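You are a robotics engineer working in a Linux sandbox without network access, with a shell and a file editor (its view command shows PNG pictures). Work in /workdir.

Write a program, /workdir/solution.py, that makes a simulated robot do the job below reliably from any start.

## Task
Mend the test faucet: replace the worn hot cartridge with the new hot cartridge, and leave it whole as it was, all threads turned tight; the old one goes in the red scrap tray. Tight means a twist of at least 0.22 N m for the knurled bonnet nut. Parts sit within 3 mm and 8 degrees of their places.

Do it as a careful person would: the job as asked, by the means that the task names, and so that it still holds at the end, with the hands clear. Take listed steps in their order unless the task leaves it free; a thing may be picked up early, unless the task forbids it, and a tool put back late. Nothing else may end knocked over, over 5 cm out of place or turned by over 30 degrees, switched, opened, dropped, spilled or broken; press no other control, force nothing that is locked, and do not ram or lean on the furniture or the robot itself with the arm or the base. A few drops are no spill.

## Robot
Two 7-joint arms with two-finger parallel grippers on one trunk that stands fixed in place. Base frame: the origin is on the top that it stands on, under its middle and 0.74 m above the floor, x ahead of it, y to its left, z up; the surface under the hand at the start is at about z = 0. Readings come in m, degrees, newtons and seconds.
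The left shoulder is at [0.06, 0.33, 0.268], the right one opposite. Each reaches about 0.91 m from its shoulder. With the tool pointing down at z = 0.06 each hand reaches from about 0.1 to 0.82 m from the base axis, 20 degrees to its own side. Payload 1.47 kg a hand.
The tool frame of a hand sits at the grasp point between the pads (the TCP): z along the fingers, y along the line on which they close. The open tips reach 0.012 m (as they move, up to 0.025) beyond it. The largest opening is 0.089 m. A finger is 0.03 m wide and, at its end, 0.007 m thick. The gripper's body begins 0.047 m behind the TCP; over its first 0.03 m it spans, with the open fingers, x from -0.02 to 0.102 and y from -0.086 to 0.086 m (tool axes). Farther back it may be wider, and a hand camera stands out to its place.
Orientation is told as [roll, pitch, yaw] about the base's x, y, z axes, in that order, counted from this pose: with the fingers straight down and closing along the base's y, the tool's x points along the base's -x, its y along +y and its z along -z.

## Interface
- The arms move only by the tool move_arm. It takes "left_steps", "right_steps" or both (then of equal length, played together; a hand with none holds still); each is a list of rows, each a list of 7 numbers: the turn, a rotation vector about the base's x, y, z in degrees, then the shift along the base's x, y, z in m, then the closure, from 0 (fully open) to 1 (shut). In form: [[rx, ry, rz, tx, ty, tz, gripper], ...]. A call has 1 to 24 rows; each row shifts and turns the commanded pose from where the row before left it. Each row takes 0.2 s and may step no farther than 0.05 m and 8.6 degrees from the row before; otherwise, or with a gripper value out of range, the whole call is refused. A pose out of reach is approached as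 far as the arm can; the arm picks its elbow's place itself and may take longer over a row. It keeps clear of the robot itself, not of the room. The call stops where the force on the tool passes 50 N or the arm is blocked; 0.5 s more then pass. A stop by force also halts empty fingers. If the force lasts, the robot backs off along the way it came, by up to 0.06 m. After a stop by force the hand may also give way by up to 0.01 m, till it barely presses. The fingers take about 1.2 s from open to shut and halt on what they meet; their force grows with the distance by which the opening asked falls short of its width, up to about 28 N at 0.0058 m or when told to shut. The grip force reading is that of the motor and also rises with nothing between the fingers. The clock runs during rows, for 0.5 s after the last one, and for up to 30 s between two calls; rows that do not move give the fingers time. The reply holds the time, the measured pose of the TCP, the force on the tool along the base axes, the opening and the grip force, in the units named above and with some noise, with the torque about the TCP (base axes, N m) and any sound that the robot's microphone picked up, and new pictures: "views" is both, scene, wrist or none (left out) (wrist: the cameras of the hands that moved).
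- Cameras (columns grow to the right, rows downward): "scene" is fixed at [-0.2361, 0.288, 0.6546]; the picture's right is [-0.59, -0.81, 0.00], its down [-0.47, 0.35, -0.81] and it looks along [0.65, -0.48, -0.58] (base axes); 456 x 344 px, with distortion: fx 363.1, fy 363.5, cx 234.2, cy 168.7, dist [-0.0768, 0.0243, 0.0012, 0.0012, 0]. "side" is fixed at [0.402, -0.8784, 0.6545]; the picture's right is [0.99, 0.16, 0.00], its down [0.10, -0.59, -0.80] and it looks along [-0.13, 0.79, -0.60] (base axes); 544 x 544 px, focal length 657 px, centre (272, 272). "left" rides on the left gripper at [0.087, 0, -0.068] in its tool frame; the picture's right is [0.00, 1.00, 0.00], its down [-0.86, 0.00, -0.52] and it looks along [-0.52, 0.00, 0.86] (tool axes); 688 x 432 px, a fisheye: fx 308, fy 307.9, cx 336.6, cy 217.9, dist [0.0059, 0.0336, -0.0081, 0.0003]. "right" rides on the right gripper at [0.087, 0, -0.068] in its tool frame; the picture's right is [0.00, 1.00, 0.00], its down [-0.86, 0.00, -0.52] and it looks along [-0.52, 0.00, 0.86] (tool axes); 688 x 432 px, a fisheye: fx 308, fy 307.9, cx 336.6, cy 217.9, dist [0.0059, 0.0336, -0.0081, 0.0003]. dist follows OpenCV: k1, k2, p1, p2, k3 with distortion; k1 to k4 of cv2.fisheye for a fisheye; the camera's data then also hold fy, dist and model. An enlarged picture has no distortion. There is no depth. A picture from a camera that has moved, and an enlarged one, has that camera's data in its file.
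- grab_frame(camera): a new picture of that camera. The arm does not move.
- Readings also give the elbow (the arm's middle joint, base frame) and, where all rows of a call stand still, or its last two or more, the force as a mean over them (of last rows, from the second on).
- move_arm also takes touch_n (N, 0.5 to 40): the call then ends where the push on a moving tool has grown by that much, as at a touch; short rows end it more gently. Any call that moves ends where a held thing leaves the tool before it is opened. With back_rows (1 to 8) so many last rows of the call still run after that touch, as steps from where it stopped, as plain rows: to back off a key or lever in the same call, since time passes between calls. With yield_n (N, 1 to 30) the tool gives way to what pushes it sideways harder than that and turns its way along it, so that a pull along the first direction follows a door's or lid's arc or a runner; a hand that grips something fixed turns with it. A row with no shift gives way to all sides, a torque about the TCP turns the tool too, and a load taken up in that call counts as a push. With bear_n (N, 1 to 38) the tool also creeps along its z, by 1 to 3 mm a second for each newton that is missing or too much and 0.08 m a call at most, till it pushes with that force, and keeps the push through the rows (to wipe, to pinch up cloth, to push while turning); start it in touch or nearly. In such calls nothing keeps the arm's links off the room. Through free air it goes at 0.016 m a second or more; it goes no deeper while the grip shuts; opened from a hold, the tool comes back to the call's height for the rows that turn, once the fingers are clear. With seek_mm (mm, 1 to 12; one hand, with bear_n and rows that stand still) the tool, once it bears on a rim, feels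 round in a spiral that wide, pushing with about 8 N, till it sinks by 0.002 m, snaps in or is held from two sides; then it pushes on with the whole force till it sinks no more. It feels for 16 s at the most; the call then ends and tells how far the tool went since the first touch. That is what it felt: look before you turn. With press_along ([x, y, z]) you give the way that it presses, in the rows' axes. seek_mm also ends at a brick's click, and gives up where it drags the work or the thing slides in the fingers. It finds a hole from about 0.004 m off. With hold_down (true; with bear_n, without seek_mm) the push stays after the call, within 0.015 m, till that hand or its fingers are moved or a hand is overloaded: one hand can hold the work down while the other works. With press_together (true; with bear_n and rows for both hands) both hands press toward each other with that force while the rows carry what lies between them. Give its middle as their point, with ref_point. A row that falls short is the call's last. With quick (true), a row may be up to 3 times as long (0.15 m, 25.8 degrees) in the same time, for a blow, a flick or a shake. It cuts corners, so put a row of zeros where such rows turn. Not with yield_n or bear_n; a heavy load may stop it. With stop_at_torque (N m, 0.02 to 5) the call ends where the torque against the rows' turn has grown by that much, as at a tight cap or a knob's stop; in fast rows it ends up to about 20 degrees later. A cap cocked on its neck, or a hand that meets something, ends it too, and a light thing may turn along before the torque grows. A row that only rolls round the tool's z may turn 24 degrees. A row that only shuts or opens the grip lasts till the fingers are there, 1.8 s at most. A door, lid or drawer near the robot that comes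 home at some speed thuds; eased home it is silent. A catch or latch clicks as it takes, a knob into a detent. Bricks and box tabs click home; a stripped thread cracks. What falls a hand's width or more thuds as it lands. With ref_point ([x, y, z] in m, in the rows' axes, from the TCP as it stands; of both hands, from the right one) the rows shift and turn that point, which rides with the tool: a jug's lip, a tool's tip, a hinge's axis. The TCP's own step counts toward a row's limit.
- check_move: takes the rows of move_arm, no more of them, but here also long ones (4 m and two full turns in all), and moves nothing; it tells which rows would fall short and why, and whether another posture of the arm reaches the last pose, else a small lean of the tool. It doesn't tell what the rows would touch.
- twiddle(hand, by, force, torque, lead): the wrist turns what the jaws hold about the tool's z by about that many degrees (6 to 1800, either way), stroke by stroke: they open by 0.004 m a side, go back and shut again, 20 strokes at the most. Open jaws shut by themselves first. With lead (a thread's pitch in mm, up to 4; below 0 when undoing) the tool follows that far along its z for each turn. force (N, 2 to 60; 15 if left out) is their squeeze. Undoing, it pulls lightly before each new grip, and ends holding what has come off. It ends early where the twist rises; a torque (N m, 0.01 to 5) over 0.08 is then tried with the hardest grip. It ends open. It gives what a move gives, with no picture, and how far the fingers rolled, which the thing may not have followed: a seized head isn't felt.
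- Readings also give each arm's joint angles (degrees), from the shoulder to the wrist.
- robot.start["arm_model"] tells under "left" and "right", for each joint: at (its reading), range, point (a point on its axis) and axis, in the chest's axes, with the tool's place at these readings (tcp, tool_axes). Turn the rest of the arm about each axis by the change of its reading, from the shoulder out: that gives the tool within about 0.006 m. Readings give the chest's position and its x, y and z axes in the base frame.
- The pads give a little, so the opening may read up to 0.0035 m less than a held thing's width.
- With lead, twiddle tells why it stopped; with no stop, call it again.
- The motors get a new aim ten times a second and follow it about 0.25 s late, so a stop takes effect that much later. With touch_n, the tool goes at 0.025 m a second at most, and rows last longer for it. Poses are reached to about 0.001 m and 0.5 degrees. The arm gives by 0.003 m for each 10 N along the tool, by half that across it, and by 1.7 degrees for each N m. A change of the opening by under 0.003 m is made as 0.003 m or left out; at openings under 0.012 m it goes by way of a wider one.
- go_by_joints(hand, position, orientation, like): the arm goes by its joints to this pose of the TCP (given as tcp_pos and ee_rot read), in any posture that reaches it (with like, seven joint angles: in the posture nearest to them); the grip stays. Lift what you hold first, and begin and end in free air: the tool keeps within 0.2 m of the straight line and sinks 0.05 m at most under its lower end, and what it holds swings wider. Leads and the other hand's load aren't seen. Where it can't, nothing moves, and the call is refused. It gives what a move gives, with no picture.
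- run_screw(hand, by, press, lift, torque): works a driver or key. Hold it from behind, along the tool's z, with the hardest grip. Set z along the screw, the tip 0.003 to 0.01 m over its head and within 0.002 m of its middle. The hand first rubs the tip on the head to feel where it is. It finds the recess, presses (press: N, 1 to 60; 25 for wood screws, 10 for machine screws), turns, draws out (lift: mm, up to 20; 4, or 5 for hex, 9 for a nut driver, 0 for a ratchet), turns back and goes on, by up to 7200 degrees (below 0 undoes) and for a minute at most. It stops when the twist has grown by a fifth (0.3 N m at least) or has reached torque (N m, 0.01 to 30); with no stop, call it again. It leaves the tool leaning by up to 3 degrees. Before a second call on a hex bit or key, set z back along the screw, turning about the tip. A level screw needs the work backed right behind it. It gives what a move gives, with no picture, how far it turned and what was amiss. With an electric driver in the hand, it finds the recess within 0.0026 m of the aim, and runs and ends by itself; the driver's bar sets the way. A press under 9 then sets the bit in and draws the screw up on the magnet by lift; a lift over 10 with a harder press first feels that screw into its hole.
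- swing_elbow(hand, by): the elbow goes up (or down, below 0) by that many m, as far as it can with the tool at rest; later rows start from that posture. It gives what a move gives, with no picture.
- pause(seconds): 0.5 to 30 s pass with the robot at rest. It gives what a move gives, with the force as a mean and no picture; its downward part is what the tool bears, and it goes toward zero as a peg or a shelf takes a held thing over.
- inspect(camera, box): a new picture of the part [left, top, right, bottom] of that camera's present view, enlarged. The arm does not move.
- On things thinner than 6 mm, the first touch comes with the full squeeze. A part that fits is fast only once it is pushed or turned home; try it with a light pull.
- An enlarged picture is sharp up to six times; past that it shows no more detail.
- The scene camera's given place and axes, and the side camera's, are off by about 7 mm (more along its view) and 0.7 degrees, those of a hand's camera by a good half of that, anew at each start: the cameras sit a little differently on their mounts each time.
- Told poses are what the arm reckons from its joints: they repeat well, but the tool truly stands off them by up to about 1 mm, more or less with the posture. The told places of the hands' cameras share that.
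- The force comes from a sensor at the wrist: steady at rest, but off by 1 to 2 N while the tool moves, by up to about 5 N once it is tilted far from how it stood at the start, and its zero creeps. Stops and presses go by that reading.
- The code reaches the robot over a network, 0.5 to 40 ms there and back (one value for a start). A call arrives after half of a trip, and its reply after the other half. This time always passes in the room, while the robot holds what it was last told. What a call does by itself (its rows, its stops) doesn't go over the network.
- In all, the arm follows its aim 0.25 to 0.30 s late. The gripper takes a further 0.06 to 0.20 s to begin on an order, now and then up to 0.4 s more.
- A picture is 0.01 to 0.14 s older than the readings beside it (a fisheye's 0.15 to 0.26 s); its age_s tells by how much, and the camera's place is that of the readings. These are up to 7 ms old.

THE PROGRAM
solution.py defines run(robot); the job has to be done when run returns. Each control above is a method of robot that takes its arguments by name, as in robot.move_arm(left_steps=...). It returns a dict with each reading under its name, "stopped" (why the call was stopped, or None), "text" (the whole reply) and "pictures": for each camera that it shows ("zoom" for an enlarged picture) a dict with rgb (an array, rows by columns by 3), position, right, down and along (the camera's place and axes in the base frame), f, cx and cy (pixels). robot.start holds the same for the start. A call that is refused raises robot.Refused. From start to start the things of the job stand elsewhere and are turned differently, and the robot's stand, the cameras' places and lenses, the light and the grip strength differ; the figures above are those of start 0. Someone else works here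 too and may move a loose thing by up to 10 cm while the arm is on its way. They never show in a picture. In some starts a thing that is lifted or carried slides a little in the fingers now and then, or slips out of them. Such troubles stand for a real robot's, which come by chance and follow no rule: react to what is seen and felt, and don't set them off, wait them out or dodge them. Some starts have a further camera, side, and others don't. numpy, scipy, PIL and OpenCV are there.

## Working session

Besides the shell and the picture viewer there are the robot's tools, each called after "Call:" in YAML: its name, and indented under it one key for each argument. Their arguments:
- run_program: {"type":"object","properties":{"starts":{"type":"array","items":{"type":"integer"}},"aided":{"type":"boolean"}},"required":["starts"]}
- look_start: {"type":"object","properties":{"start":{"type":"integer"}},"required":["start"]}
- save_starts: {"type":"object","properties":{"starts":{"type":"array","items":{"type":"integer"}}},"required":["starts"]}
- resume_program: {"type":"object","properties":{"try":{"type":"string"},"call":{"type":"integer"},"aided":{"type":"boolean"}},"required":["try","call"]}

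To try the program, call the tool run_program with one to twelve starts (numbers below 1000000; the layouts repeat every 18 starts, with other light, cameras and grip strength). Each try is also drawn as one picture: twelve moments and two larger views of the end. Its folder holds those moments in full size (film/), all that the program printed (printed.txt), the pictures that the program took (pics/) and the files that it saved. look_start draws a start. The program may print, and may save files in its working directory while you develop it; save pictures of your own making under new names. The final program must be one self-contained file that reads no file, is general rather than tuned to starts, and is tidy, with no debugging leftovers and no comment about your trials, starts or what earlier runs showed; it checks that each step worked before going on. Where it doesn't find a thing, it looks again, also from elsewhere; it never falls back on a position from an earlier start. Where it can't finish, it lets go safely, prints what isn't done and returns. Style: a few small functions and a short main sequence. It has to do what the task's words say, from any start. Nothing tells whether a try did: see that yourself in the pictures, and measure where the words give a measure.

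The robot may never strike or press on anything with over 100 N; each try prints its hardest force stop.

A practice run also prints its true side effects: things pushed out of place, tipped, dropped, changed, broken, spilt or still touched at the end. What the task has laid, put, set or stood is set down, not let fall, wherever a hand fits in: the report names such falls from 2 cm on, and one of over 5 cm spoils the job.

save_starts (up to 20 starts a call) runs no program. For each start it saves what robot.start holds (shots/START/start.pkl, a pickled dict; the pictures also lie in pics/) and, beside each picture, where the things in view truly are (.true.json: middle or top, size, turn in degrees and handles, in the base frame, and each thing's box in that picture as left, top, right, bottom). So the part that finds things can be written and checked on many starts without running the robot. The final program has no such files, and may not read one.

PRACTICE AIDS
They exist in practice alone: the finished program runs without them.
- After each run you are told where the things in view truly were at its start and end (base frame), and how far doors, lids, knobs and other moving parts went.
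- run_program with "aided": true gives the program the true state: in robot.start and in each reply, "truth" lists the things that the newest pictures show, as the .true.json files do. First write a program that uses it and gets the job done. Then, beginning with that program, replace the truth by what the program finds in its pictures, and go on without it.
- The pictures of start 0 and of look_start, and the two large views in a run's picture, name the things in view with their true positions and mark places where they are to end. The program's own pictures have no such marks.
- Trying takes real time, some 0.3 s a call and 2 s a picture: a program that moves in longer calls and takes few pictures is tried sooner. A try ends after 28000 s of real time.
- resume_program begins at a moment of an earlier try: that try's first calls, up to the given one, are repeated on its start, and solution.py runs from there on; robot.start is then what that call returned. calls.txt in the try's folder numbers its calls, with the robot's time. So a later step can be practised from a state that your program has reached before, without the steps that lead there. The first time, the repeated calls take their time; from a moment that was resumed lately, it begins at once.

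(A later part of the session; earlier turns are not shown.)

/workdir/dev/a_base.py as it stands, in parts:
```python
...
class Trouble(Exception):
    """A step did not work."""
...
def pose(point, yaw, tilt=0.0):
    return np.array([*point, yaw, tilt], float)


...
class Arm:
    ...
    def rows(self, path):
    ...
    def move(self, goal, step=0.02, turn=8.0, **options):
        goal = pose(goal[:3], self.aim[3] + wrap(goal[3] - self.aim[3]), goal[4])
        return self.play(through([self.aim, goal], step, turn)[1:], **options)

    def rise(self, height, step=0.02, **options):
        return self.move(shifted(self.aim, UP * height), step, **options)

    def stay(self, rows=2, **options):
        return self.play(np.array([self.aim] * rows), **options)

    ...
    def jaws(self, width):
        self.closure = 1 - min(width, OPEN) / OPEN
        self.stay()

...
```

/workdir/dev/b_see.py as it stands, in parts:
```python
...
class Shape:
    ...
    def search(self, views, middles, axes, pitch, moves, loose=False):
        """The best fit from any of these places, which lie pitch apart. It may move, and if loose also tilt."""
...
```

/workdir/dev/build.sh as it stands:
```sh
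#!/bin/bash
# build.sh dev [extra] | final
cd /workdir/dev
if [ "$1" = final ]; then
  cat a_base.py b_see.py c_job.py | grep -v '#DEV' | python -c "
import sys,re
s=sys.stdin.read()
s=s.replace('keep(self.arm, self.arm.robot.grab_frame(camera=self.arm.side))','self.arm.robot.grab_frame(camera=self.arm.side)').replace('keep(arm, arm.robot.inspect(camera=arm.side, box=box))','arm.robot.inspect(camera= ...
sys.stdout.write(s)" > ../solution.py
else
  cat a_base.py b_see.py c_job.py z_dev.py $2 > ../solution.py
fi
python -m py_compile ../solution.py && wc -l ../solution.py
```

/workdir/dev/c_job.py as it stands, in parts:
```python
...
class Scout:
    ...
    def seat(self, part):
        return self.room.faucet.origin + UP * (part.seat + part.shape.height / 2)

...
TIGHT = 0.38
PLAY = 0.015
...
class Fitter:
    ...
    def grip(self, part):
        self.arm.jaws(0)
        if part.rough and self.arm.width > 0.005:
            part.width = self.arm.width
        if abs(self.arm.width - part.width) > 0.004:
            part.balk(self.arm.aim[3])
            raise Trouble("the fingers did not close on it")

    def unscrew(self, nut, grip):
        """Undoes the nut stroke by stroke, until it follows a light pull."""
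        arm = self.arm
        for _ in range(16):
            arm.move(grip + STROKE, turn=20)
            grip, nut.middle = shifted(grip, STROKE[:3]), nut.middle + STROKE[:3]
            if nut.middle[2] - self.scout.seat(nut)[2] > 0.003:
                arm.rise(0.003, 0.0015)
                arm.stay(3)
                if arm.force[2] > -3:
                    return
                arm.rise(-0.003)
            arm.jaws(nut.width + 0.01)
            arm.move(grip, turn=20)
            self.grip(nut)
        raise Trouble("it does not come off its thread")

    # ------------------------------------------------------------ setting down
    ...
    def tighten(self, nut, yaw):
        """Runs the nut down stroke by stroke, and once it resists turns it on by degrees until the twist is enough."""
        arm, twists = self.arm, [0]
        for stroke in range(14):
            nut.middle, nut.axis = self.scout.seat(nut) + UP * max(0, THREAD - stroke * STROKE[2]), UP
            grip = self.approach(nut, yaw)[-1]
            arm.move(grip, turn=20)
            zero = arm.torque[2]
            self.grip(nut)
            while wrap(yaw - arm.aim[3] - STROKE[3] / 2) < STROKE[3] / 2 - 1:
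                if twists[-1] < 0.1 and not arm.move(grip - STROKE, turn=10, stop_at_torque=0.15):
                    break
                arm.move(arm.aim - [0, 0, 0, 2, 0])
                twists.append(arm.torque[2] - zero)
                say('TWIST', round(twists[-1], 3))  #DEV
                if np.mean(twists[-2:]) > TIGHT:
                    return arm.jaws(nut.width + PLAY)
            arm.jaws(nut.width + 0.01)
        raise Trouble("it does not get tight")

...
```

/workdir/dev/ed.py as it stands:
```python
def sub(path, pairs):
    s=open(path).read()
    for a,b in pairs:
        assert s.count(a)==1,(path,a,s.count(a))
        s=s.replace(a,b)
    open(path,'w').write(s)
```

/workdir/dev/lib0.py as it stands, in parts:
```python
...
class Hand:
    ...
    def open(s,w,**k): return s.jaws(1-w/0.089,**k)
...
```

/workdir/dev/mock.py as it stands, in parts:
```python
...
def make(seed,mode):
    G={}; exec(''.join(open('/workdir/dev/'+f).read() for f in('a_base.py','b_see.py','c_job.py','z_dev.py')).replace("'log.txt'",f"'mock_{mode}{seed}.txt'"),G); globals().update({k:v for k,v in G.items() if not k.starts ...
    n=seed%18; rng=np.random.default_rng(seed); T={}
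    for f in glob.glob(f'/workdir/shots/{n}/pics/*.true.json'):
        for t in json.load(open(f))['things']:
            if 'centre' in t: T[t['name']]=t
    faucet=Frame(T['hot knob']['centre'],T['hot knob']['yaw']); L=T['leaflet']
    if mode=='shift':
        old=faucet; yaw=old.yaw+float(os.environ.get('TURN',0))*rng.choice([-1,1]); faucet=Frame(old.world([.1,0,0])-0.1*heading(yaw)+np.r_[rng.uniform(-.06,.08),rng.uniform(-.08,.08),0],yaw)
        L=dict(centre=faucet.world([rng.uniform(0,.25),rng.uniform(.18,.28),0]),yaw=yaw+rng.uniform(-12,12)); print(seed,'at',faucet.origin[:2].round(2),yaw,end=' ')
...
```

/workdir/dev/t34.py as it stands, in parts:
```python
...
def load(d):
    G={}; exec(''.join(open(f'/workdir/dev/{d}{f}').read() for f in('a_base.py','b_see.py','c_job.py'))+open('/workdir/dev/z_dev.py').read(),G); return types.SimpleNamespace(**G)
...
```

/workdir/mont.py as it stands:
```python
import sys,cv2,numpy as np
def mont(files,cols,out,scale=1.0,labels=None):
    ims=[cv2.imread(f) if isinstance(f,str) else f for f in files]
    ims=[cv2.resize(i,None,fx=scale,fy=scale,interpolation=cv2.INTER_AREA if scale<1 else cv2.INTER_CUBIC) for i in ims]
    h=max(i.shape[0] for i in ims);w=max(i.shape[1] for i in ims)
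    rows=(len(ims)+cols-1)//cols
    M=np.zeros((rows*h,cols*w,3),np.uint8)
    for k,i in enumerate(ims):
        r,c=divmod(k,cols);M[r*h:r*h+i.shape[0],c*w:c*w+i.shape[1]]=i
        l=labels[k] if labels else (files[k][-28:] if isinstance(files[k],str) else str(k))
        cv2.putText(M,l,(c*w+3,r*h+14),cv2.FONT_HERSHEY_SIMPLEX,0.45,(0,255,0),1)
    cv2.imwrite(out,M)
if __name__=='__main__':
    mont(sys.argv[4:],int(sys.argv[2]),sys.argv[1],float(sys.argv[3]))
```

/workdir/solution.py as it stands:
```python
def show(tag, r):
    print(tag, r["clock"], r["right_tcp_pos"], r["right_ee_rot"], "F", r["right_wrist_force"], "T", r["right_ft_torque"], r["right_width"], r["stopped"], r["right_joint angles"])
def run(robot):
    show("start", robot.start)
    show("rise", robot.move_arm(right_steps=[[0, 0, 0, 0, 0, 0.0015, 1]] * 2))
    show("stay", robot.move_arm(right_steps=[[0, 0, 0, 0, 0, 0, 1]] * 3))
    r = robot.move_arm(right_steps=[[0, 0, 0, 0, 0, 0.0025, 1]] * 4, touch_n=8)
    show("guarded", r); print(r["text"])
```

```bash
cd /workdir; cp dev/final_030.py solution.py; cat runs/030_start311/printed.txt; echo; cat runs/030_start305/printed.txt; echo; grep -n -E "inspect|grab" runs/030_start311/calls.txt | awk '{print $1,$2,$4}' | cut -d: -f2 | paste - - - - - -; ls runs/030_start311/pics/*.png | xargs -n1 basename | tr '\n' ' '
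```

```text
With the bonnet nut: the fingers did not close on it.
The faucet is mended.

With the new cartridge: stopped in row 4 (left hand): the held thing left the tool; the commanded pose is now the measured one.
With the bonnet nut: stopped in row 9 (left hand): the held thing left the tool; the commanded pose is now the measured one.
The faucet is mended.

10 23.7 grab_frame	14 27.9 grab_frame	18 32.0 grab_frame	22 35.6 grab_frame	27 47.9 inspect	32 52.2 inspect
37 59.4 inspect	41 63.0 inspect	45 72.3 inspect	50 76.1 inspect	55 83.8 inspect	70 106.1 inspect
75 110.5 inspect	90 132.8 inspect	95 137.8 inspect	151 223.1 inspect	156 228.4 inspect	166 244.2 grab_frame
175 256.5 inspect	180 260.8 grab_frame	186 271.8 inspect	202 299.4 inspect	207 303.5 inspect	217 317.7 inspect
226 341.4 inspect	231 346.5 inspect	242 364.8 inspect	246 368.3 inspect	250 373.0 grab_frame	254 378.0 grab_frame
258 383.4 inspect	262 386.9 inspect	267 396.0 inspect	277 409.8 inspect	328 497.8 inspect	333 502.3 inspect
344 517.2 inspect	351 528.4 inspect	356 532.8 inspect	366 546.8 inspect	384 567.4 inspect	
000_left.png 000_right.png 000_scene.png 000_side.png 013_right.png 018_right.png 023_right.png 027_right.png 034_zoom.png 039_zoom.png 045_zoom.png 050_zoom.png 055_zoom.png 061_zoom.png 067_zoom.png 086_zoom.png 092_zoom.png 110_zoom.png 116_zoom.png 180_zoom.png 185_zoom.png 197_right.png 207_zoom.png 212_right.png 219_zoom.png 236_zoom.png 241_zoom.png 252_zoom.png 263_zoom.png 268_zoom.png 280_zoom.png 284_zoom.png 288_right.png 293_right.png 297_zoom.png 301_zoom.png 306_zoom.png 317_zoom.png 372_zoom.png 377_zoom.png 389_zoom.png 396_zoom.png 401_zoom.png 412_zoom.png 430_zoom.png 
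```

View /workdir/runs/030_start311/film.png

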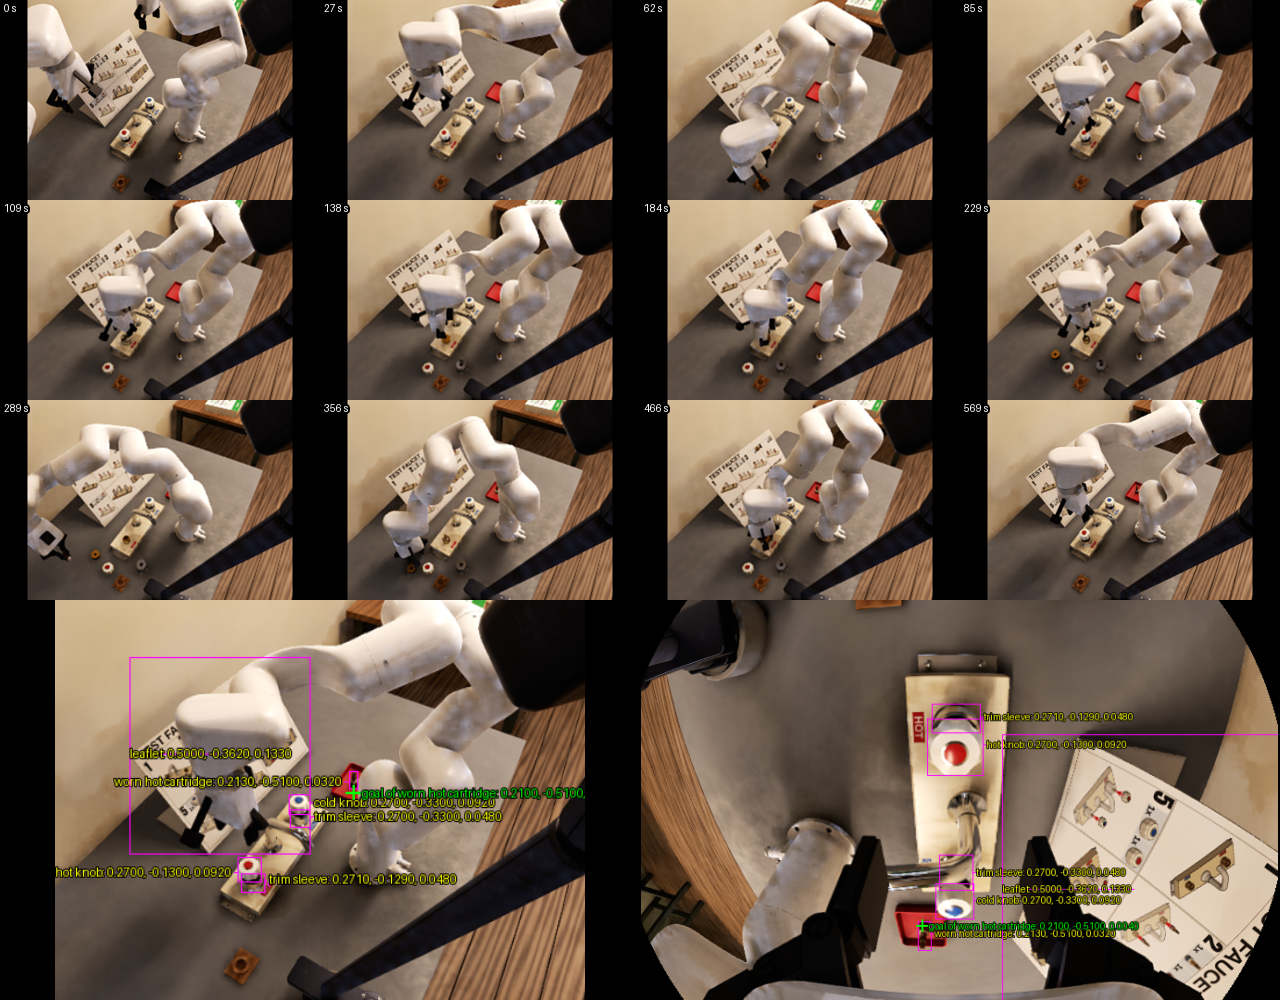

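```bash
cd /workdir; P=runs/030_start311/pics; python mont.py /tmp/m311.png 4 0.5 $P/180_zoom.png $P/268_zoom.png $P/280_zoom.png $P/284_zoom.png $P/293_right.png $P/297_zoom.png $P/301_zoom.png $P/306_zoom.png; sed -n 226,246p runs/030_start311/calls.txt | paste - - - -; python - <<'E'
import json
for n in ['180','268','280','284','297','301','306']:
    d=json.load(open(f'/workdir/runs/030_start311/pics/{n}_zoom.json'))
    import numpy as np
    p,a=np.array(d['position']),np.array(d['along'])
    print(n,p,a,(p+a*(0.0085-p[2])/a[2]).round(3))
E
```

```text
226 341.4 s inspect	227 342.6 s move_arm	228 342.8 s check_move	229 345.6 s move_arm
230 346.5 s move_arm	231 346.5 s inspect	232 347.5 s move_arm	233 350.5 s move_arm
234 351.8 s move_arm	235 353.6 s move_arm	236 354.7 s move_arm	237 356.5 s move_arm
238 362.4 s move_arm	239 362.5 s check_move	240 363.8 s move_arm	241 364.8 s move_arm
242 364.8 s inspect	243 365.0 s check_move	244 367.3 s move_arm	245 368.3 s move_arm
246 368.3 s inspect			
180 [0.2847 0.0312 0.1704] [ 0.4479 -0.2568 -0.8564] [ 0.369 -0.017  0.009]
268 [0.2846 0.032  0.1693] [ 0.4516 -0.2593 -0.8537] [ 0.37  -0.017  0.009]
280 [0.2926 0.0436 0.1986] [ 0.3951 -0.3313 -0.8568] [ 0.38  -0.03   0.009]
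284 [0.3738 0.0733 0.1979] [-0.0863 -0.5087 -0.8566] [ 0.355 -0.039  0.009]
297 [ 0.3978 -0.0118  0.1985] [-0.3944  0.3356 -0.8555] [0.31  0.063 0.008]
301 [0.4131 0.0743 0.1984] [-0.4859 -0.1767 -0.856 ] [0.305 0.035 0.009]
306 [0.2451 0.0444 0.17  ] [ 0.5174  0.0032 -0.8557] [0.343 0.045 0.009]
```

View /tmp/m311.png

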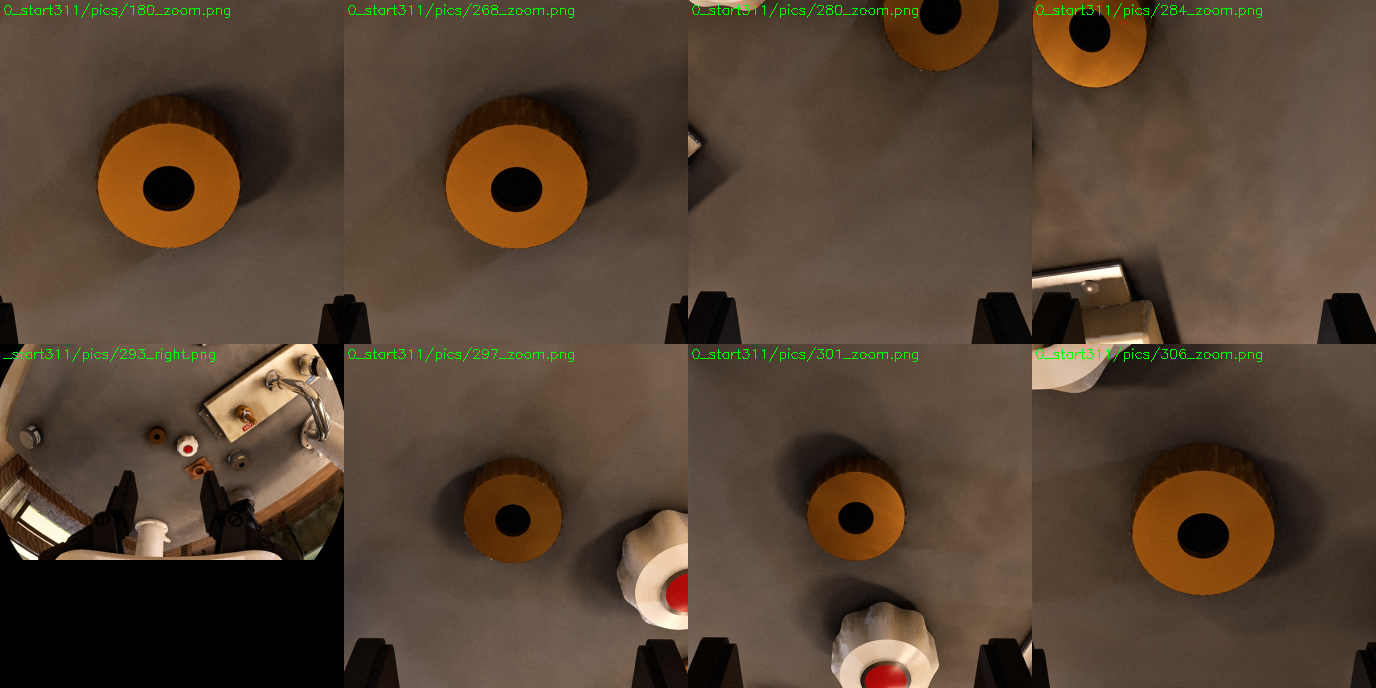

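```bash
cd /workdir/dev; cat ed.py; python - <<'E'
from ed import sub
sub('c_job.py',[('''            if nut.middle[2] - self.scout.seat(nut)[2] > 0.003:
                arm.rise(0.003, 0.0015)
                arm.stay(3)
                if arm.force[2] > -3:
                    return
                arm.rise(-0.003)
            arm.jaws(nut.width + 0.01)
            arm.move(grip, turn=20)
            self.grip(nut)
        raise Trouble("it does not come off its thread")
''','''            if nut.middle[2] - self.scout.seat(nut)[2] > 0.003 and self.follows_pull():
                return
            arm.jaws(nut.width + 0.01)
            arm.move(grip, turn=20)
            self.grip(nut)
        raise Trouble("it does not come off its thread")

    def follows_pull(self):
        """Whether the gripped part comes up with a light pull; if it does not, the hand goes back."""
        arm, start, low = self.arm, self.arm.aim, self.arm.pose[2]
        arm.rise(0.003, 0.0015)
        arm.stay(3)
        say('PULL', round(arm.pose[2] - low, 4), arm.force)  #DEV
        if arm.pose[2] - low > 0.0015 and not arm.rise(0.008, 0.002, touch_n=10):
            return True
        arm.move(start, 0.004)
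        return False
''')])
E
grep -n "follows_pull" c_job.py
python - <<'E'
# how far the hand rises, and with what force, in the first lift of each part off the valve
import re,glob,ast
pat=re.compile(r"t=([\d.]+) (\[.*?\]) F (\[.*?\]) T (\[.*?\]) w ([\d.]+)")
for step,w in (('take off the knob',.0455),('take off the trim',.045),('scrap the worn',.012)):
    out=[]
    for d in sorted(glob.glob('/workdir/runs/02[1-9]_*/log.txt')):
        on=False; rows=[]
        for l in open(d):
            if l.startswith('STEP'): on=step in l
            m=pat.search(l)
            if on and m: rows.append((float(m[1]),ast.literal_eval(m[2]),ast.literal_eval(m[3]),float(m[5])))
        for a,b,c in zip(rows,rows[1:],rows[2:]):
            if abs(a[3]-w)<0.004 and a[1][2]>0.05:
                out.append('%.0fmm/%.0fN'%(1000*(b[1][2]-a[1][2]),b[2][2])); break
    print(step,' '.join(out))
E
```

```text
def sub(path, pairs):
    s=open(path).read()
    for a,b in pairs:
        assert s.count(a)==1,(path,a,s.count(a))
        s=s.replace(a,b)
    open(path,'w').write(s)
431:            if nut.middle[2] - self.scout.seat(nut)[2] > 0.003 and self.follows_pull():
438:    def follows_pull(self):
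take off the knob 9mm/-1N 9mm/-2N 9mm/-0N 10mm/-1N 9mm/-2N 8mm/-2N 10mm/-1N 10mm/-0N 9mm/-1N 8mm/-2N 8mm/-1N 9mm/-1N 10mm/-0N 8mm/-1N 11mm/-0N 10mm/-1N 10mm/-0N 10mm/-1N 10mm/-0N 10mm/-1N 9mm/-1N 9mm/-0N 10mm/-0N 9mm/-1N 8mm/-2N 10mm/-1N 10mm/-2N 8mm/-1N 8mm/-1N 9mm/-1N 9mm/-1N 8mm/-2N 9mm/-1N 10mm/-0N 10mm/-2N 9mm/0N 9mm/-2N 9mm/0N 9mm/-1N 10mm/-1N 10mm/0N 10mm/-0N 10mm/-0N 9mm/-2N 9mm/-1N 9mm/-1N 9mm/-1N 10mm/-1N 9mm/-0N 10mm/-0N 10mm/-1N 9mm/-1N
take off the trim 10mm/-0N 10mm/-1N 11mm/-0N 10mm/-0N 11mm/-0N 10mm/-0N 10mm/-0N 10mm/-1N 10mm/-0N 9mm/-0N 10mm/-0N 10mm/-1N 10mm/-0N 10mm/-1N 10mm/-1N 10mm/-1N 10mm/-0N 10mm/-0N 10mm/-0N 10mm/0N 10mm/-1N 10mm/-0N 10mm/-0N 9mm/-1N 10mm/-1N 10mm/-1N 11mm/-0N 10mm/-0N 11mm/0N 10mm/-0N 9mm/0N 9mm/-0N 10mm/-0N 10mm/-0N 10mm/-0N 10mm/-0N 11mm/-0N 10mm/-0N 10mm/-0N 10mm/0N 10mm/-0N 10mm/-1N 10mm/-0N 11mm/-1N 10mm/0N 10mm/-0N 9mm/-1N 10mm/-0N 10mm/-0N
scrap the worn 10mm/-0N 10mm/-0N 10mm/-0N 10mm/-0N 11mm/-0N 11mm/-1N 11mm/-0N 9mm/-1N 11mm/-0N 11mm/0N 11mm/-1N 10mm/-0N 10mm/-0N 10mm/-0N 10mm/-0N 10mm/-0N 10mm/-1N 10mm/-0N 10mm/-0N 10mm/-1N 11mm/-0N 10mm/0N 9mm/-1N 11mm/-0N 10mm/-1N 10mm/-1N 10mm/0N 10mm/-0N 9mm/-1N 10mm/-0N 10mm/-0N 10mm/-0N 10mm/-0N 10mm/-0N 10mm/-0N 10mm/0N 10mm/0N 10mm/-0N 10mm/0N 10mm/-0N 10mm/-0N 10mm/0N 10mm/-1N 10mm/0N 10mm/-0N 10mm/-1N 10mm/-1N
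```

```bash
cd /workdir/dev; python - <<'E'
from ed import sub
sub('c_job.py',[('''                if np.mean(twists[-2:]) > TIGHT:
                    return arm.jaws(nut.width + PLAY)
''','''                if np.mean(twists[-2:]) > TIGHT:
                    print(f"The {nut.name} is tight, at {twists[-1]:.2f} N m.")
                    return arm.jaws(nut.width + PLAY)
''')])
E
./build.sh dev
```

```text
1351 ../solution.py
```

Call:
run_program:
  starts: [321,322,323,324,325,326,327,328,329,330,331,332]

```text
start 321: the program ran to its end; ended at 501 s after 339 calls; force stops 0; side effects: none; picture: runs/033_start321/film.png
truly, at the start (base frame, m): hot cartridge middle [0.17, 0.039, 0.028], turned -58.0 degrees; trim sleeve middle [0.283, -0.042, 0.048], turned -45.0 degrees; trim sleeve middle [0.424, -0.184, 0.048], turned -45.0 degrees; hot knob middle [0.283, -0.042, 0.092], turned -45.0 degrees; cold knob middle [0.424, -0.184, 0.092], turned -45.0 degrees; red scrap tray top [0.28, -0.215, 0.004], turned -180.0 degrees; leaflet middle [0.477, 0.064, 0.133], turned -48.0 degrees; red scrap tray middle [0.28, -0.215, 0.011], turned -180.0 degrees
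truly, at the end (base frame, m): hot cartridge middle [0.282, -0.042, 0.062], turned -45.0 degrees; trim sleeve middle [0.282, -0.042, 0.048], turned -45.0 degrees; trim sleeve middle [0.424, -0.184, 0.048], turned -45.0 degrees; hot knob middle [0.283, -0.042, 0.092], turned -45.0 degrees; cold knob middle [0.424, -0.184, 0.092], turned -45.0 degrees; worn hot cartridge middle [0.277, -0.217, 0.032], turned -60.0 degrees; red scrap tray top [0.28, -0.215, 0.004], turned -180.0 degrees; leaflet middle [0.477, 0.064, 0.133], turned -48.0 degrees; red scrap tray middle [0.28, -0.215, 0.011], turned -180.0 degrees; faucet grease tin middle [0.184, 0.495, 0.02], turned -45.0 degrees
The bonnet nut is tight, at 0.54 N m.
The faucet is mended.

start 322: the program ran to its end; ended at 498 s after 355 calls; force stops 0; side effects: none; picture: runs/033_start322/film.png
truly, at the start (base frame, m): hot cartridge middle [0.288, 0.195, 0.028], turned -102.0 degrees; trim sleeve middle [0.453, 0.212, 0.048], turned -135.0 degrees; trim sleeve middle [0.311, 0.071, 0.048], turned -135.0 degrees; hot knob middle [0.453, 0.212, 0.092], turned -135.0 degrees; cold knob middle [0.311, 0.071, 0.092], turned -135.0 degrees; red scrap tray top [0.141, -0.014, 0.004], turned -135.0 degrees; red scrap tray middle [0.141, -0.014, 0.011], turned -135.0 degrees
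truly, at the end (base frame, m): hot cartridge middle [0.452, 0.211, 0.062], turned 45.0 degrees; trim sleeve middle [0.453, 0.212, 0.048], turned -135.0 degrees; trim sleeve middle [0.311, 0.071, 0.048], turned -135.0 degrees; hot knob middle [0.453, 0.212, 0.092], turned -135.0 degrees; cold knob middle [0.311, 0.071, 0.092], turned -135.0 degrees; worn hot cartridge middle [0.141, -0.014, 0.032], turned -138.0 degrees; red scrap tray top [0.141, -0.014, 0.004], turned -135.0 degrees; leaflet middle [0.624, 0.024, 0.133], turned -139.0 degrees
The bonnet nut is tight, at 0.45 N m.
The faucet is mended.

start 323: the program ran to its end; ended at 624 s after 441 calls; force stops 0; side effects: none; picture: runs/033_start323/film.png
truly, at the start (base frame, m): hot cartridge middle [0.567, 0.265, 0.028], turned -26.0 degrees; trim sleeve middle [0.453, 0.212, 0.048], turned -135.0 degrees; trim sleeve middle [0.311, 0.071, 0.048], turned -135.0 degrees; hot knob middle [0.453, 0.212, 0.092], turned -135.0 degrees; cold knob middle [0.311, 0.071, 0.092], turned -135.0 degrees; red scrap tray top [0.141, -0.014, 0.004], turned -135.0 degrees; leaflet middle [0.598, 0.035, 0.133], turned -139.0 degrees
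truly, at the end (base frame, m): hot cartridge middle [0.452, 0.212, 0.062], turned 45.0 degrees; trim sleeve middle [0.452, 0.213, 0.048], turned -134.0 degrees; trim sleeve middle [0.311, 0.071, 0.048], turned -135.0 degrees; hot knob middle [0.453, 0.212, 0.092], turned -135.0 degrees; cold knob middle [0.311, 0.071, 0.092], turned -135.0 degrees; worn hot cartridge middle [0.14, -0.014, 0.032], turned -151.0 degrees; red scrap tray top [0.141, -0.014, 0.004], turned -135.0 degrees; leaflet middle [0.598, 0.035, 0.133], turned -139.0 degrees
With the knob: stopped in row 2 (left hand): the held thing left the tool; the commanded pose is now the measured one.
The bonnet nut is tight, at 0.40 N m.
The faucet is mended.

start 324: the program ran to its end; ended at 510 s after 327 calls; force stops 0; side effects: none; picture: runs/033_start324/film.png
truly, at the start (base frame, m): hot cartridge middle [0.15, 0.081, 0.028], turned 33.0 degrees; trim sleeve middle [0.283, -0.042, 0.048], turned -45.0 degrees; trim sleeve middle [0.424, -0.184, 0.048], turned -45.0 degrees; hot knob middle [0.283, -0.042, 0.092], turned -45.0 degrees; cold knob middle [0.424, -0.184, 0.092], turned -45.0 degrees; red scrap tray top [0.509, -0.353, 0.004], turned -45.0 degrees; leaflet middle [0.53, 0.108, 0.133], turned -51.0 degrees; red scrap tray middle [0.509, -0.353, 0.011], turned -45.0 degrees
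truly, at the end (base frame, m): hot cartridge middle [0.283, -0.042, 0.062], turned 134.0 degrees; trim sleeve middle [0.282, -0.042, 0.048], turned -45.0 degrees; trim sleeve middle [0.424, -0.184, 0.048], turned -45.0 degrees; hot knob middle [0.283, -0.042, 0.092], turned -45.0 degrees; cold knob middle [0.424, -0.184, 0.092], turned -45.0 degrees; worn hot cartridge middle [0.51, -0.353, 0.032], turned -88.0 degrees; red scrap tray top [0.509, -0.353, 0.004], turned -45.0 degrees; leaflet middle [0.53, 0.108, 0.133], turned -51.0 degrees; faucet grease tin middle [0.184, 0.495, 0.02], turned -45.0 degrees
The bonnet nut is tight, at 0.43 N m.
The faucet is mended.

start 325: the program ran to its end; ended at 499 s after 276 calls; force stops 0; side effects: none; picture: runs/033_start325/film.png
truly, at the start (base frame, m): hot cartridge middle [0.257, 0.077, 0.028], turned 86.0 degrees; trim sleeve middle [0.212, -0.042, 0.048], turned -45.0 degrees; trim sleeve middle [0.354, -0.184, 0.048], turned -45.0 degrees; hot knob middle [0.212, -0.042, 0.092], turned -45.0 degrees; cold knob middle [0.354, -0.184, 0.092], turned -45.0 degrees; red scrap tray top [0.439, -0.353, 0.004], turned -45.0 degrees; red scrap tray middle [0.439, -0.353, 0.011], turned -45.0 degrees; leaflet middle [0.526, 0.006, 0.133], turned -42.0 degrees
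truly, at the end (base frame, m): hot cartridge middle [0.257, 0.077, 0.028], turned 86.0 degrees; trim sleeve middle [0.502, -0.218, 0.018], turned -60.0 degrees; trim sleeve middle [0.354, -0.184, 0.048], turned -45.0 degrees; knurled bonnet nut middle [0.348, -0.431, 0.009], turned 19.0 degrees; hot knob middle [0.176, 0.105, 0.016], turned -30.0 degrees; cold knob middle [0.354, -0.184, 0.092], turned -45.0 degrees; worn hot cartridge middle [0.328, -0.324, 0.028], turned 179.0 degrees; red scrap tray top [0.439, -0.353, 0.004], turned -45.0 degrees; red scrap tray middle [0.439, -0.353, 0.011], turned -45.0 degrees; leaflet middle [0.526, 0.006, 0.133], turned -42.0 degrees
With the worn cartridge: the arm has no clear way there.
With the worn cartridge: the arm has no clear way there.
With the worn cartridge: the arm has no clear way there.
With the worn cartridge: the arm has no clear way there.
With the worn cartridge: the arm has no clear way there.
With the worn cartridge: the arm has no clear way there.
With the worn cartridge: the arm has no clear way there.
With the worn cartridge: the arm has no clear way there.
With the worn cartridge: the arm has no clear way there.
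With the worn cartridge: the arm has no clear way there.
With the worn cartridge: the arm has no clear way there.
With the worn cartridge: the arm has no clear way there.
With the worn cartridge: the arm has no clear way there.
With the worn cartridge: the arm has no clear way there.
With the worn cartridge: the arm has no clear way there.
With the worn cartridge: the arm has no clear way there.
With the worn cartridge: the arm has no clear way there.
With the worn cartridge: the arm has no clear way there.
With the worn cartridge: the arm has no clear way there.
With the worn cartridge: the arm has no clear way there.
With the worn cartridge: the arm has no clear way there.
With the worn cartridge: the arm has no clear way there.
With the worn cartridge: the arm has no clear way there.
Stopped, as the worn cartridge would not go to its place. Not done: scrap the worn cartridge, fit the new cartridge, fit the bonnet nut, fit the trim sleeve, fit the knob.

start 326: the program ran to its end; ended at 432 s after 316 calls; force stops 0; side effects: none; picture: runs/033_start326/film.png
truly, at the start (base frame, m): hot cartridge middle [0.564, 0.25, 0.028], turned 35.0 degrees; trim sleeve middle [0.453, 0.212, 0.048], turned -135.0 degrees; trim sleeve middle [0.311, 0.071, 0.048], turned -135.0 degrees; hot knob middle [0.453, 0.212, 0.092], turned -135.0 degrees; cold knob middle [0.311, 0.071, 0.092], turned -135.0 degrees; red scrap tray top [0.141, -0.014, 0.004], turned -135.0 degrees; leaflet middle [0.561, 0.006, 0.133], turned -131.0 degrees
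truly, at the end (base frame, m): hot cartridge middle [0.452, 0.212, 0.062], turned 45.0 degrees; trim sleeve middle [0.452, 0.213, 0.048], turned -135.0 degrees; trim sleeve middle [0.311, 0.071, 0.048], turned -135.0 degrees; hot knob middle [0.452, 0.212, 0.091], turned -135.0 degrees; cold knob middle [0.311, 0.071, 0.092], turned -135.0 degrees; worn hot cartridge middle [0.141, -0.013, 0.032], turned -149.0 degrees; red scrap tray top [0.141, -0.014, 0.004], turned -135.0 degrees; leaflet middle [0.561, 0.006, 0.133], turned -131.0 degrees
The bonnet nut is tight, at 0.43 N m.
The faucet is mended.

start 327: the program ran to its end; ended at 576 s after 387 calls; force stops 0; side effects: none; picture: runs/033_start327/film.png
truly, at the start (base frame, m): hot cartridge middle [0.244, 0.082, 0.028], turned 55.0 degrees; trim sleeve middle [0.283, -0.042, 0.048], turned -45.0 degrees; trim sleeve middle [0.424, -0.184, 0.048], turned -45.0 degrees; hot knob middle [0.283, -0.042, 0.092], turned -45.0 degrees; cold knob middle [0.424, -0.184, 0.092], turned -45.0 degrees; red scrap tray top [0.509, -0.353, 0.004], turned -45.0 degrees; leaflet middle [0.5, 0.022, 0.133], turned -44.0 degrees; red scrap tray middle [0.509, -0.353, 0.011], turned -45.0 degrees
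truly, at the end (base frame, m): hot cartridge middle [0.283, -0.043, 0.062], turned 135.0 degrees; trim sleeve middle [0.282, -0.041, 0.048], turned -45.0 degrees; trim sleeve middle [0.424, -0.184, 0.048], turned -45.0 degrees; hot knob middle [0.283, -0.042, 0.092], turned -46.0 degrees; cold knob middle [0.424, -0.184, 0.092], turned -45.0 degrees; worn hot cartridge middle [0.51, -0.353, 0.032], turned -90.0 degrees; red scrap tray top [0.509, -0.353, 0.004], turned -45.0 degrees; leaflet middle [0.5, 0.022, 0.133], turned -44.0 degrees; faucet grease tin middle [0.184, 0.495, 0.02], turned -45.0 degrees
With the bonnet nut: the fingers met something on their way down.
The bonnet nut is tight, at 0.44 N m.
The faucet is mended.

start 328: the program ran to its end; ended at 544 s after 369 calls; force stops 0; side effects: none; picture: runs/033_start328/film.png
truly, at the start (base frame, m): hot cartridge middle [0.158, -0.249, 0.028], turned -60.0 degrees; trim sleeve middle [0.212, 0.028, 0.048], turned -45.0 degrees; trim sleeve middle [0.354, -0.113, 0.048], turned -45.0 degrees; hot knob middle [0.212, 0.028, 0.092], turned -45.0 degrees; cold knob middle [0.354, -0.113, 0.092], turned -45.0 degrees; red scrap tray top [0.439, -0.283, 0.004], turned -45.0 degrees; leaflet middle [0.516, -0.023, 0.133], turned -43.0 degrees; red scrap tray middle [0.439, -0.283, 0.011], turned -45.0 degrees
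truly, at the end (base frame, m): hot cartridge middle [0.211, 0.028, 0.062], turned -46.0 degrees; trim sleeve middle [0.212, 0.027, 0.048], turned -45.0 degrees; trim sleeve middle [0.354, -0.113, 0.048], turned -45.0 degrees; hot knob middle [0.212, 0.028, 0.092], turned -45.0 degrees; cold knob middle [0.354, -0.113, 0.092], turned -45.0 degrees; worn hot cartridge middle [0.44, -0.282, 0.032], turned -60.0 degrees; red scrap tray top [0.439, -0.283, 0.004], turned -45.0 degrees; leaflet middle [0.516, -0.023, 0.133], turned -43.0 degrees
The bonnet nut is tight, at 0.44 N m.
The faucet is mended.

start 329: the program ran to its end; ended at 531 s after 361 calls; force stops 0; side effects: none; picture: runs/033_start329/film.png
truly, at the start (base frame, m): hot cartridge middle [0.031, -0.184, 0.028], turned 68.0 degrees; trim sleeve middle [0.27, -0.13, 0.048], turned -90.0 degrees; trim sleeve middle [0.27, -0.33, 0.048], turned -90.0 degrees; hot knob middle [0.27, -0.13, 0.092], turned -90.0 degrees; cold knob middle [0.27, -0.33, 0.092], turned -90.0 degrees; red scrap tray top [0.21, -0.51, 0.004], turned -90.0 degrees; leaflet middle [0.5, -0.362, 0.133], turned -94.0 degrees; red scrap tray middle [0.21, -0.51, 0.011], turned -90.0 degrees
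truly, at the end (base frame, m): hot cartridge middle [0.27, -0.13, 0.062], turned 89.0 degrees; trim sleeve middle [0.269, -0.13, 0.048], turned -91.0 degrees; trim sleeve middle [0.27, -0.33, 0.048], turned -90.0 degrees; hot knob middle [0.27, -0.13, 0.092], turned -90.0 degrees; cold knob middle [0.27, -0.33, 0.092], turned -90.0 degrees; worn hot cartridge middle [0.211, -0.509, 0.032], turned -151.0 degrees; red scrap tray top [0.21, -0.51, 0.004], turned -90.0 degrees; leaflet middle [0.5, -0.362, 0.133], turned -94.0 degrees
With the trim sleeve: it did not come down where it should.
The bonnet nut is tight, at 0.44 N m.
The faucet is mended.

start 330: the program ran to its end; ended at 463 s after 312 calls; force stops 0; side effects: none; picture: runs/033_start330/film.png
truly, at the start (base frame, m): hot cartridge middle [0.175, 0.115, 0.028], turned 110.0 degrees; trim sleeve middle [0.247, -0.007, 0.048], turned -45.0 degrees; trim sleeve middle [0.389, -0.148, 0.048], turned -45.0 degrees; hot knob middle [0.247, -0.007, 0.092], turned -45.0 degrees; cold knob middle [0.389, -0.148, 0.092], turned -45.0 degrees; red scrap tray top [0.474, -0.318, 0.004], turned -45.0 degrees; leaflet middle [0.526, 0.109, 0.133], turned -52.0 degrees
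truly, at the end (base frame, m): hot cartridge middle [0.248, -0.008, 0.062], turned 135.0 degrees; trim sleeve middle [0.247, -0.008, 0.048], turned -45.0 degrees; trim sleeve middle [0.389, -0.148, 0.048], turned -45.0 degrees; hot knob middle [0.247, -0.007, 0.092], turned -45.0 degrees; cold knob middle [0.389, -0.148, 0.092], turned -45.0 degrees; worn hot cartridge middle [0.474, -0.319, 0.032], turned -89.0 degrees; red scrap tray top [0.474, -0.318, 0.004], turned -45.0 degrees; leaflet middle [0.526, 0.109, 0.133], turned -52.0 degrees; faucet grease tin middle [0.148, 0.53, 0.02], turned -45.0 degrees
The bonnet nut is tight, at 0.45 N m.
The faucet is mended.

start 331: the program ran to its end; ended at 643 s after 449 calls; force stops 0; side effects: none; picture: runs/033_start331/film.png
truly, at the start (base frame, m): hot cartridge middle [0.088, -0.22, 0.028], turned 66.0 degrees; trim sleeve middle [0.27, -0.13, 0.048], turned -90.0 degrees; trim sleeve middle [0.27, -0.33, 0.048], turned -90.0 degrees; hot knob middle [0.27, -0.13, 0.092], turned -90.0 degrees; cold knob middle [0.27, -0.33, 0.092], turned -90.0 degrees; red scrap tray top [0.21, -0.51, 0.004], turned -90.0 degrees; leaflet middle [0.472, -0.332, 0.133], turned -95.0 degrees; red scrap tray middle [0.21, -0.51, 0.011], turned -90.0 degrees
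truly, at the end (base frame, m): hot cartridge middle [0.269, -0.13, 0.062], turned 89.0 degrees; trim sleeve middle [0.269, -0.13, 0.048], turned -90.0 degrees; trim sleeve middle [0.27, -0.33, 0.048], turned -90.0 degrees; hot knob middle [0.27, -0.13, 0.092], turned -135.0 degrees; cold knob middle [0.27, -0.33, 0.092], turned -90.0 degrees; worn hot cartridge middle [0.211, -0.509, 0.032], turned -151.0 degrees; red scrap tray top [0.21, -0.51, 0.004], turned -90.0 degrees; leaflet middle [0.472, -0.332, 0.133], turned -95.0 degrees
With the knob: stopped in row 2 (right hand): the held thing left the tool; the commanded pose is now the measured one.
With the bonnet nut: the fingers did not close on it.
With the bonnet nut: stopped in row 6 (right hand): the held thing left the tool; the commanded pose is now the measured one.
The bonnet nut is tight, at 0.53 N m.
The faucet is mended.

start 332: the program ran to its end; ended at 516 s after 339 calls; force stops 0; side effects: none; picture: runs/033_start332/film.png
truly, at the start (base frame, m): hot cartridge middle [0.096, -0.204, 0.028], turned 9.0 degrees; trim sleeve middle [0.177, -0.007, 0.048], turned -45.0 degrees; trim sleeve middle [0.318, -0.148, 0.048], turned -45.0 degrees; hot knob middle [0.177, -0.007, 0.092], turned -45.0 degrees; cold knob middle [0.318, -0.148, 0.092], turned -45.0 degrees; red scrap tray top [0.403, -0.318, 0.004], turned -45.0 degrees; red scrap tray middle [0.403, -0.318, 0.011], turned -45.0 degrees; leaflet middle [0.493, 0.03, 0.133], turned -41.0 degrees
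truly, at the end (base frame, m): hot cartridge middle [0.177, -0.008, 0.062], turned 135.0 degrees; trim sleeve middle [0.177, -0.006, 0.048], turned -45.0 degrees; trim sleeve middle [0.318, -0.148, 0.048], turned -45.0 degrees; hot knob middle [0.177, -0.007, 0.092], turned -45.0 degrees; cold knob middle [0.318, -0.148, 0.092], turned -45.0 degrees; worn hot cartridge middle [0.403, -0.318, 0.032], turned -60.0 degrees; red scrap tray top [0.403, -0.318, 0.004], turned -45.0 degrees; leaflet middle [0.493, 0.03, 0.133], turned -41.0 degrees
The bonnet nut is tight, at 0.41 N m.
The faucet is mended.
```

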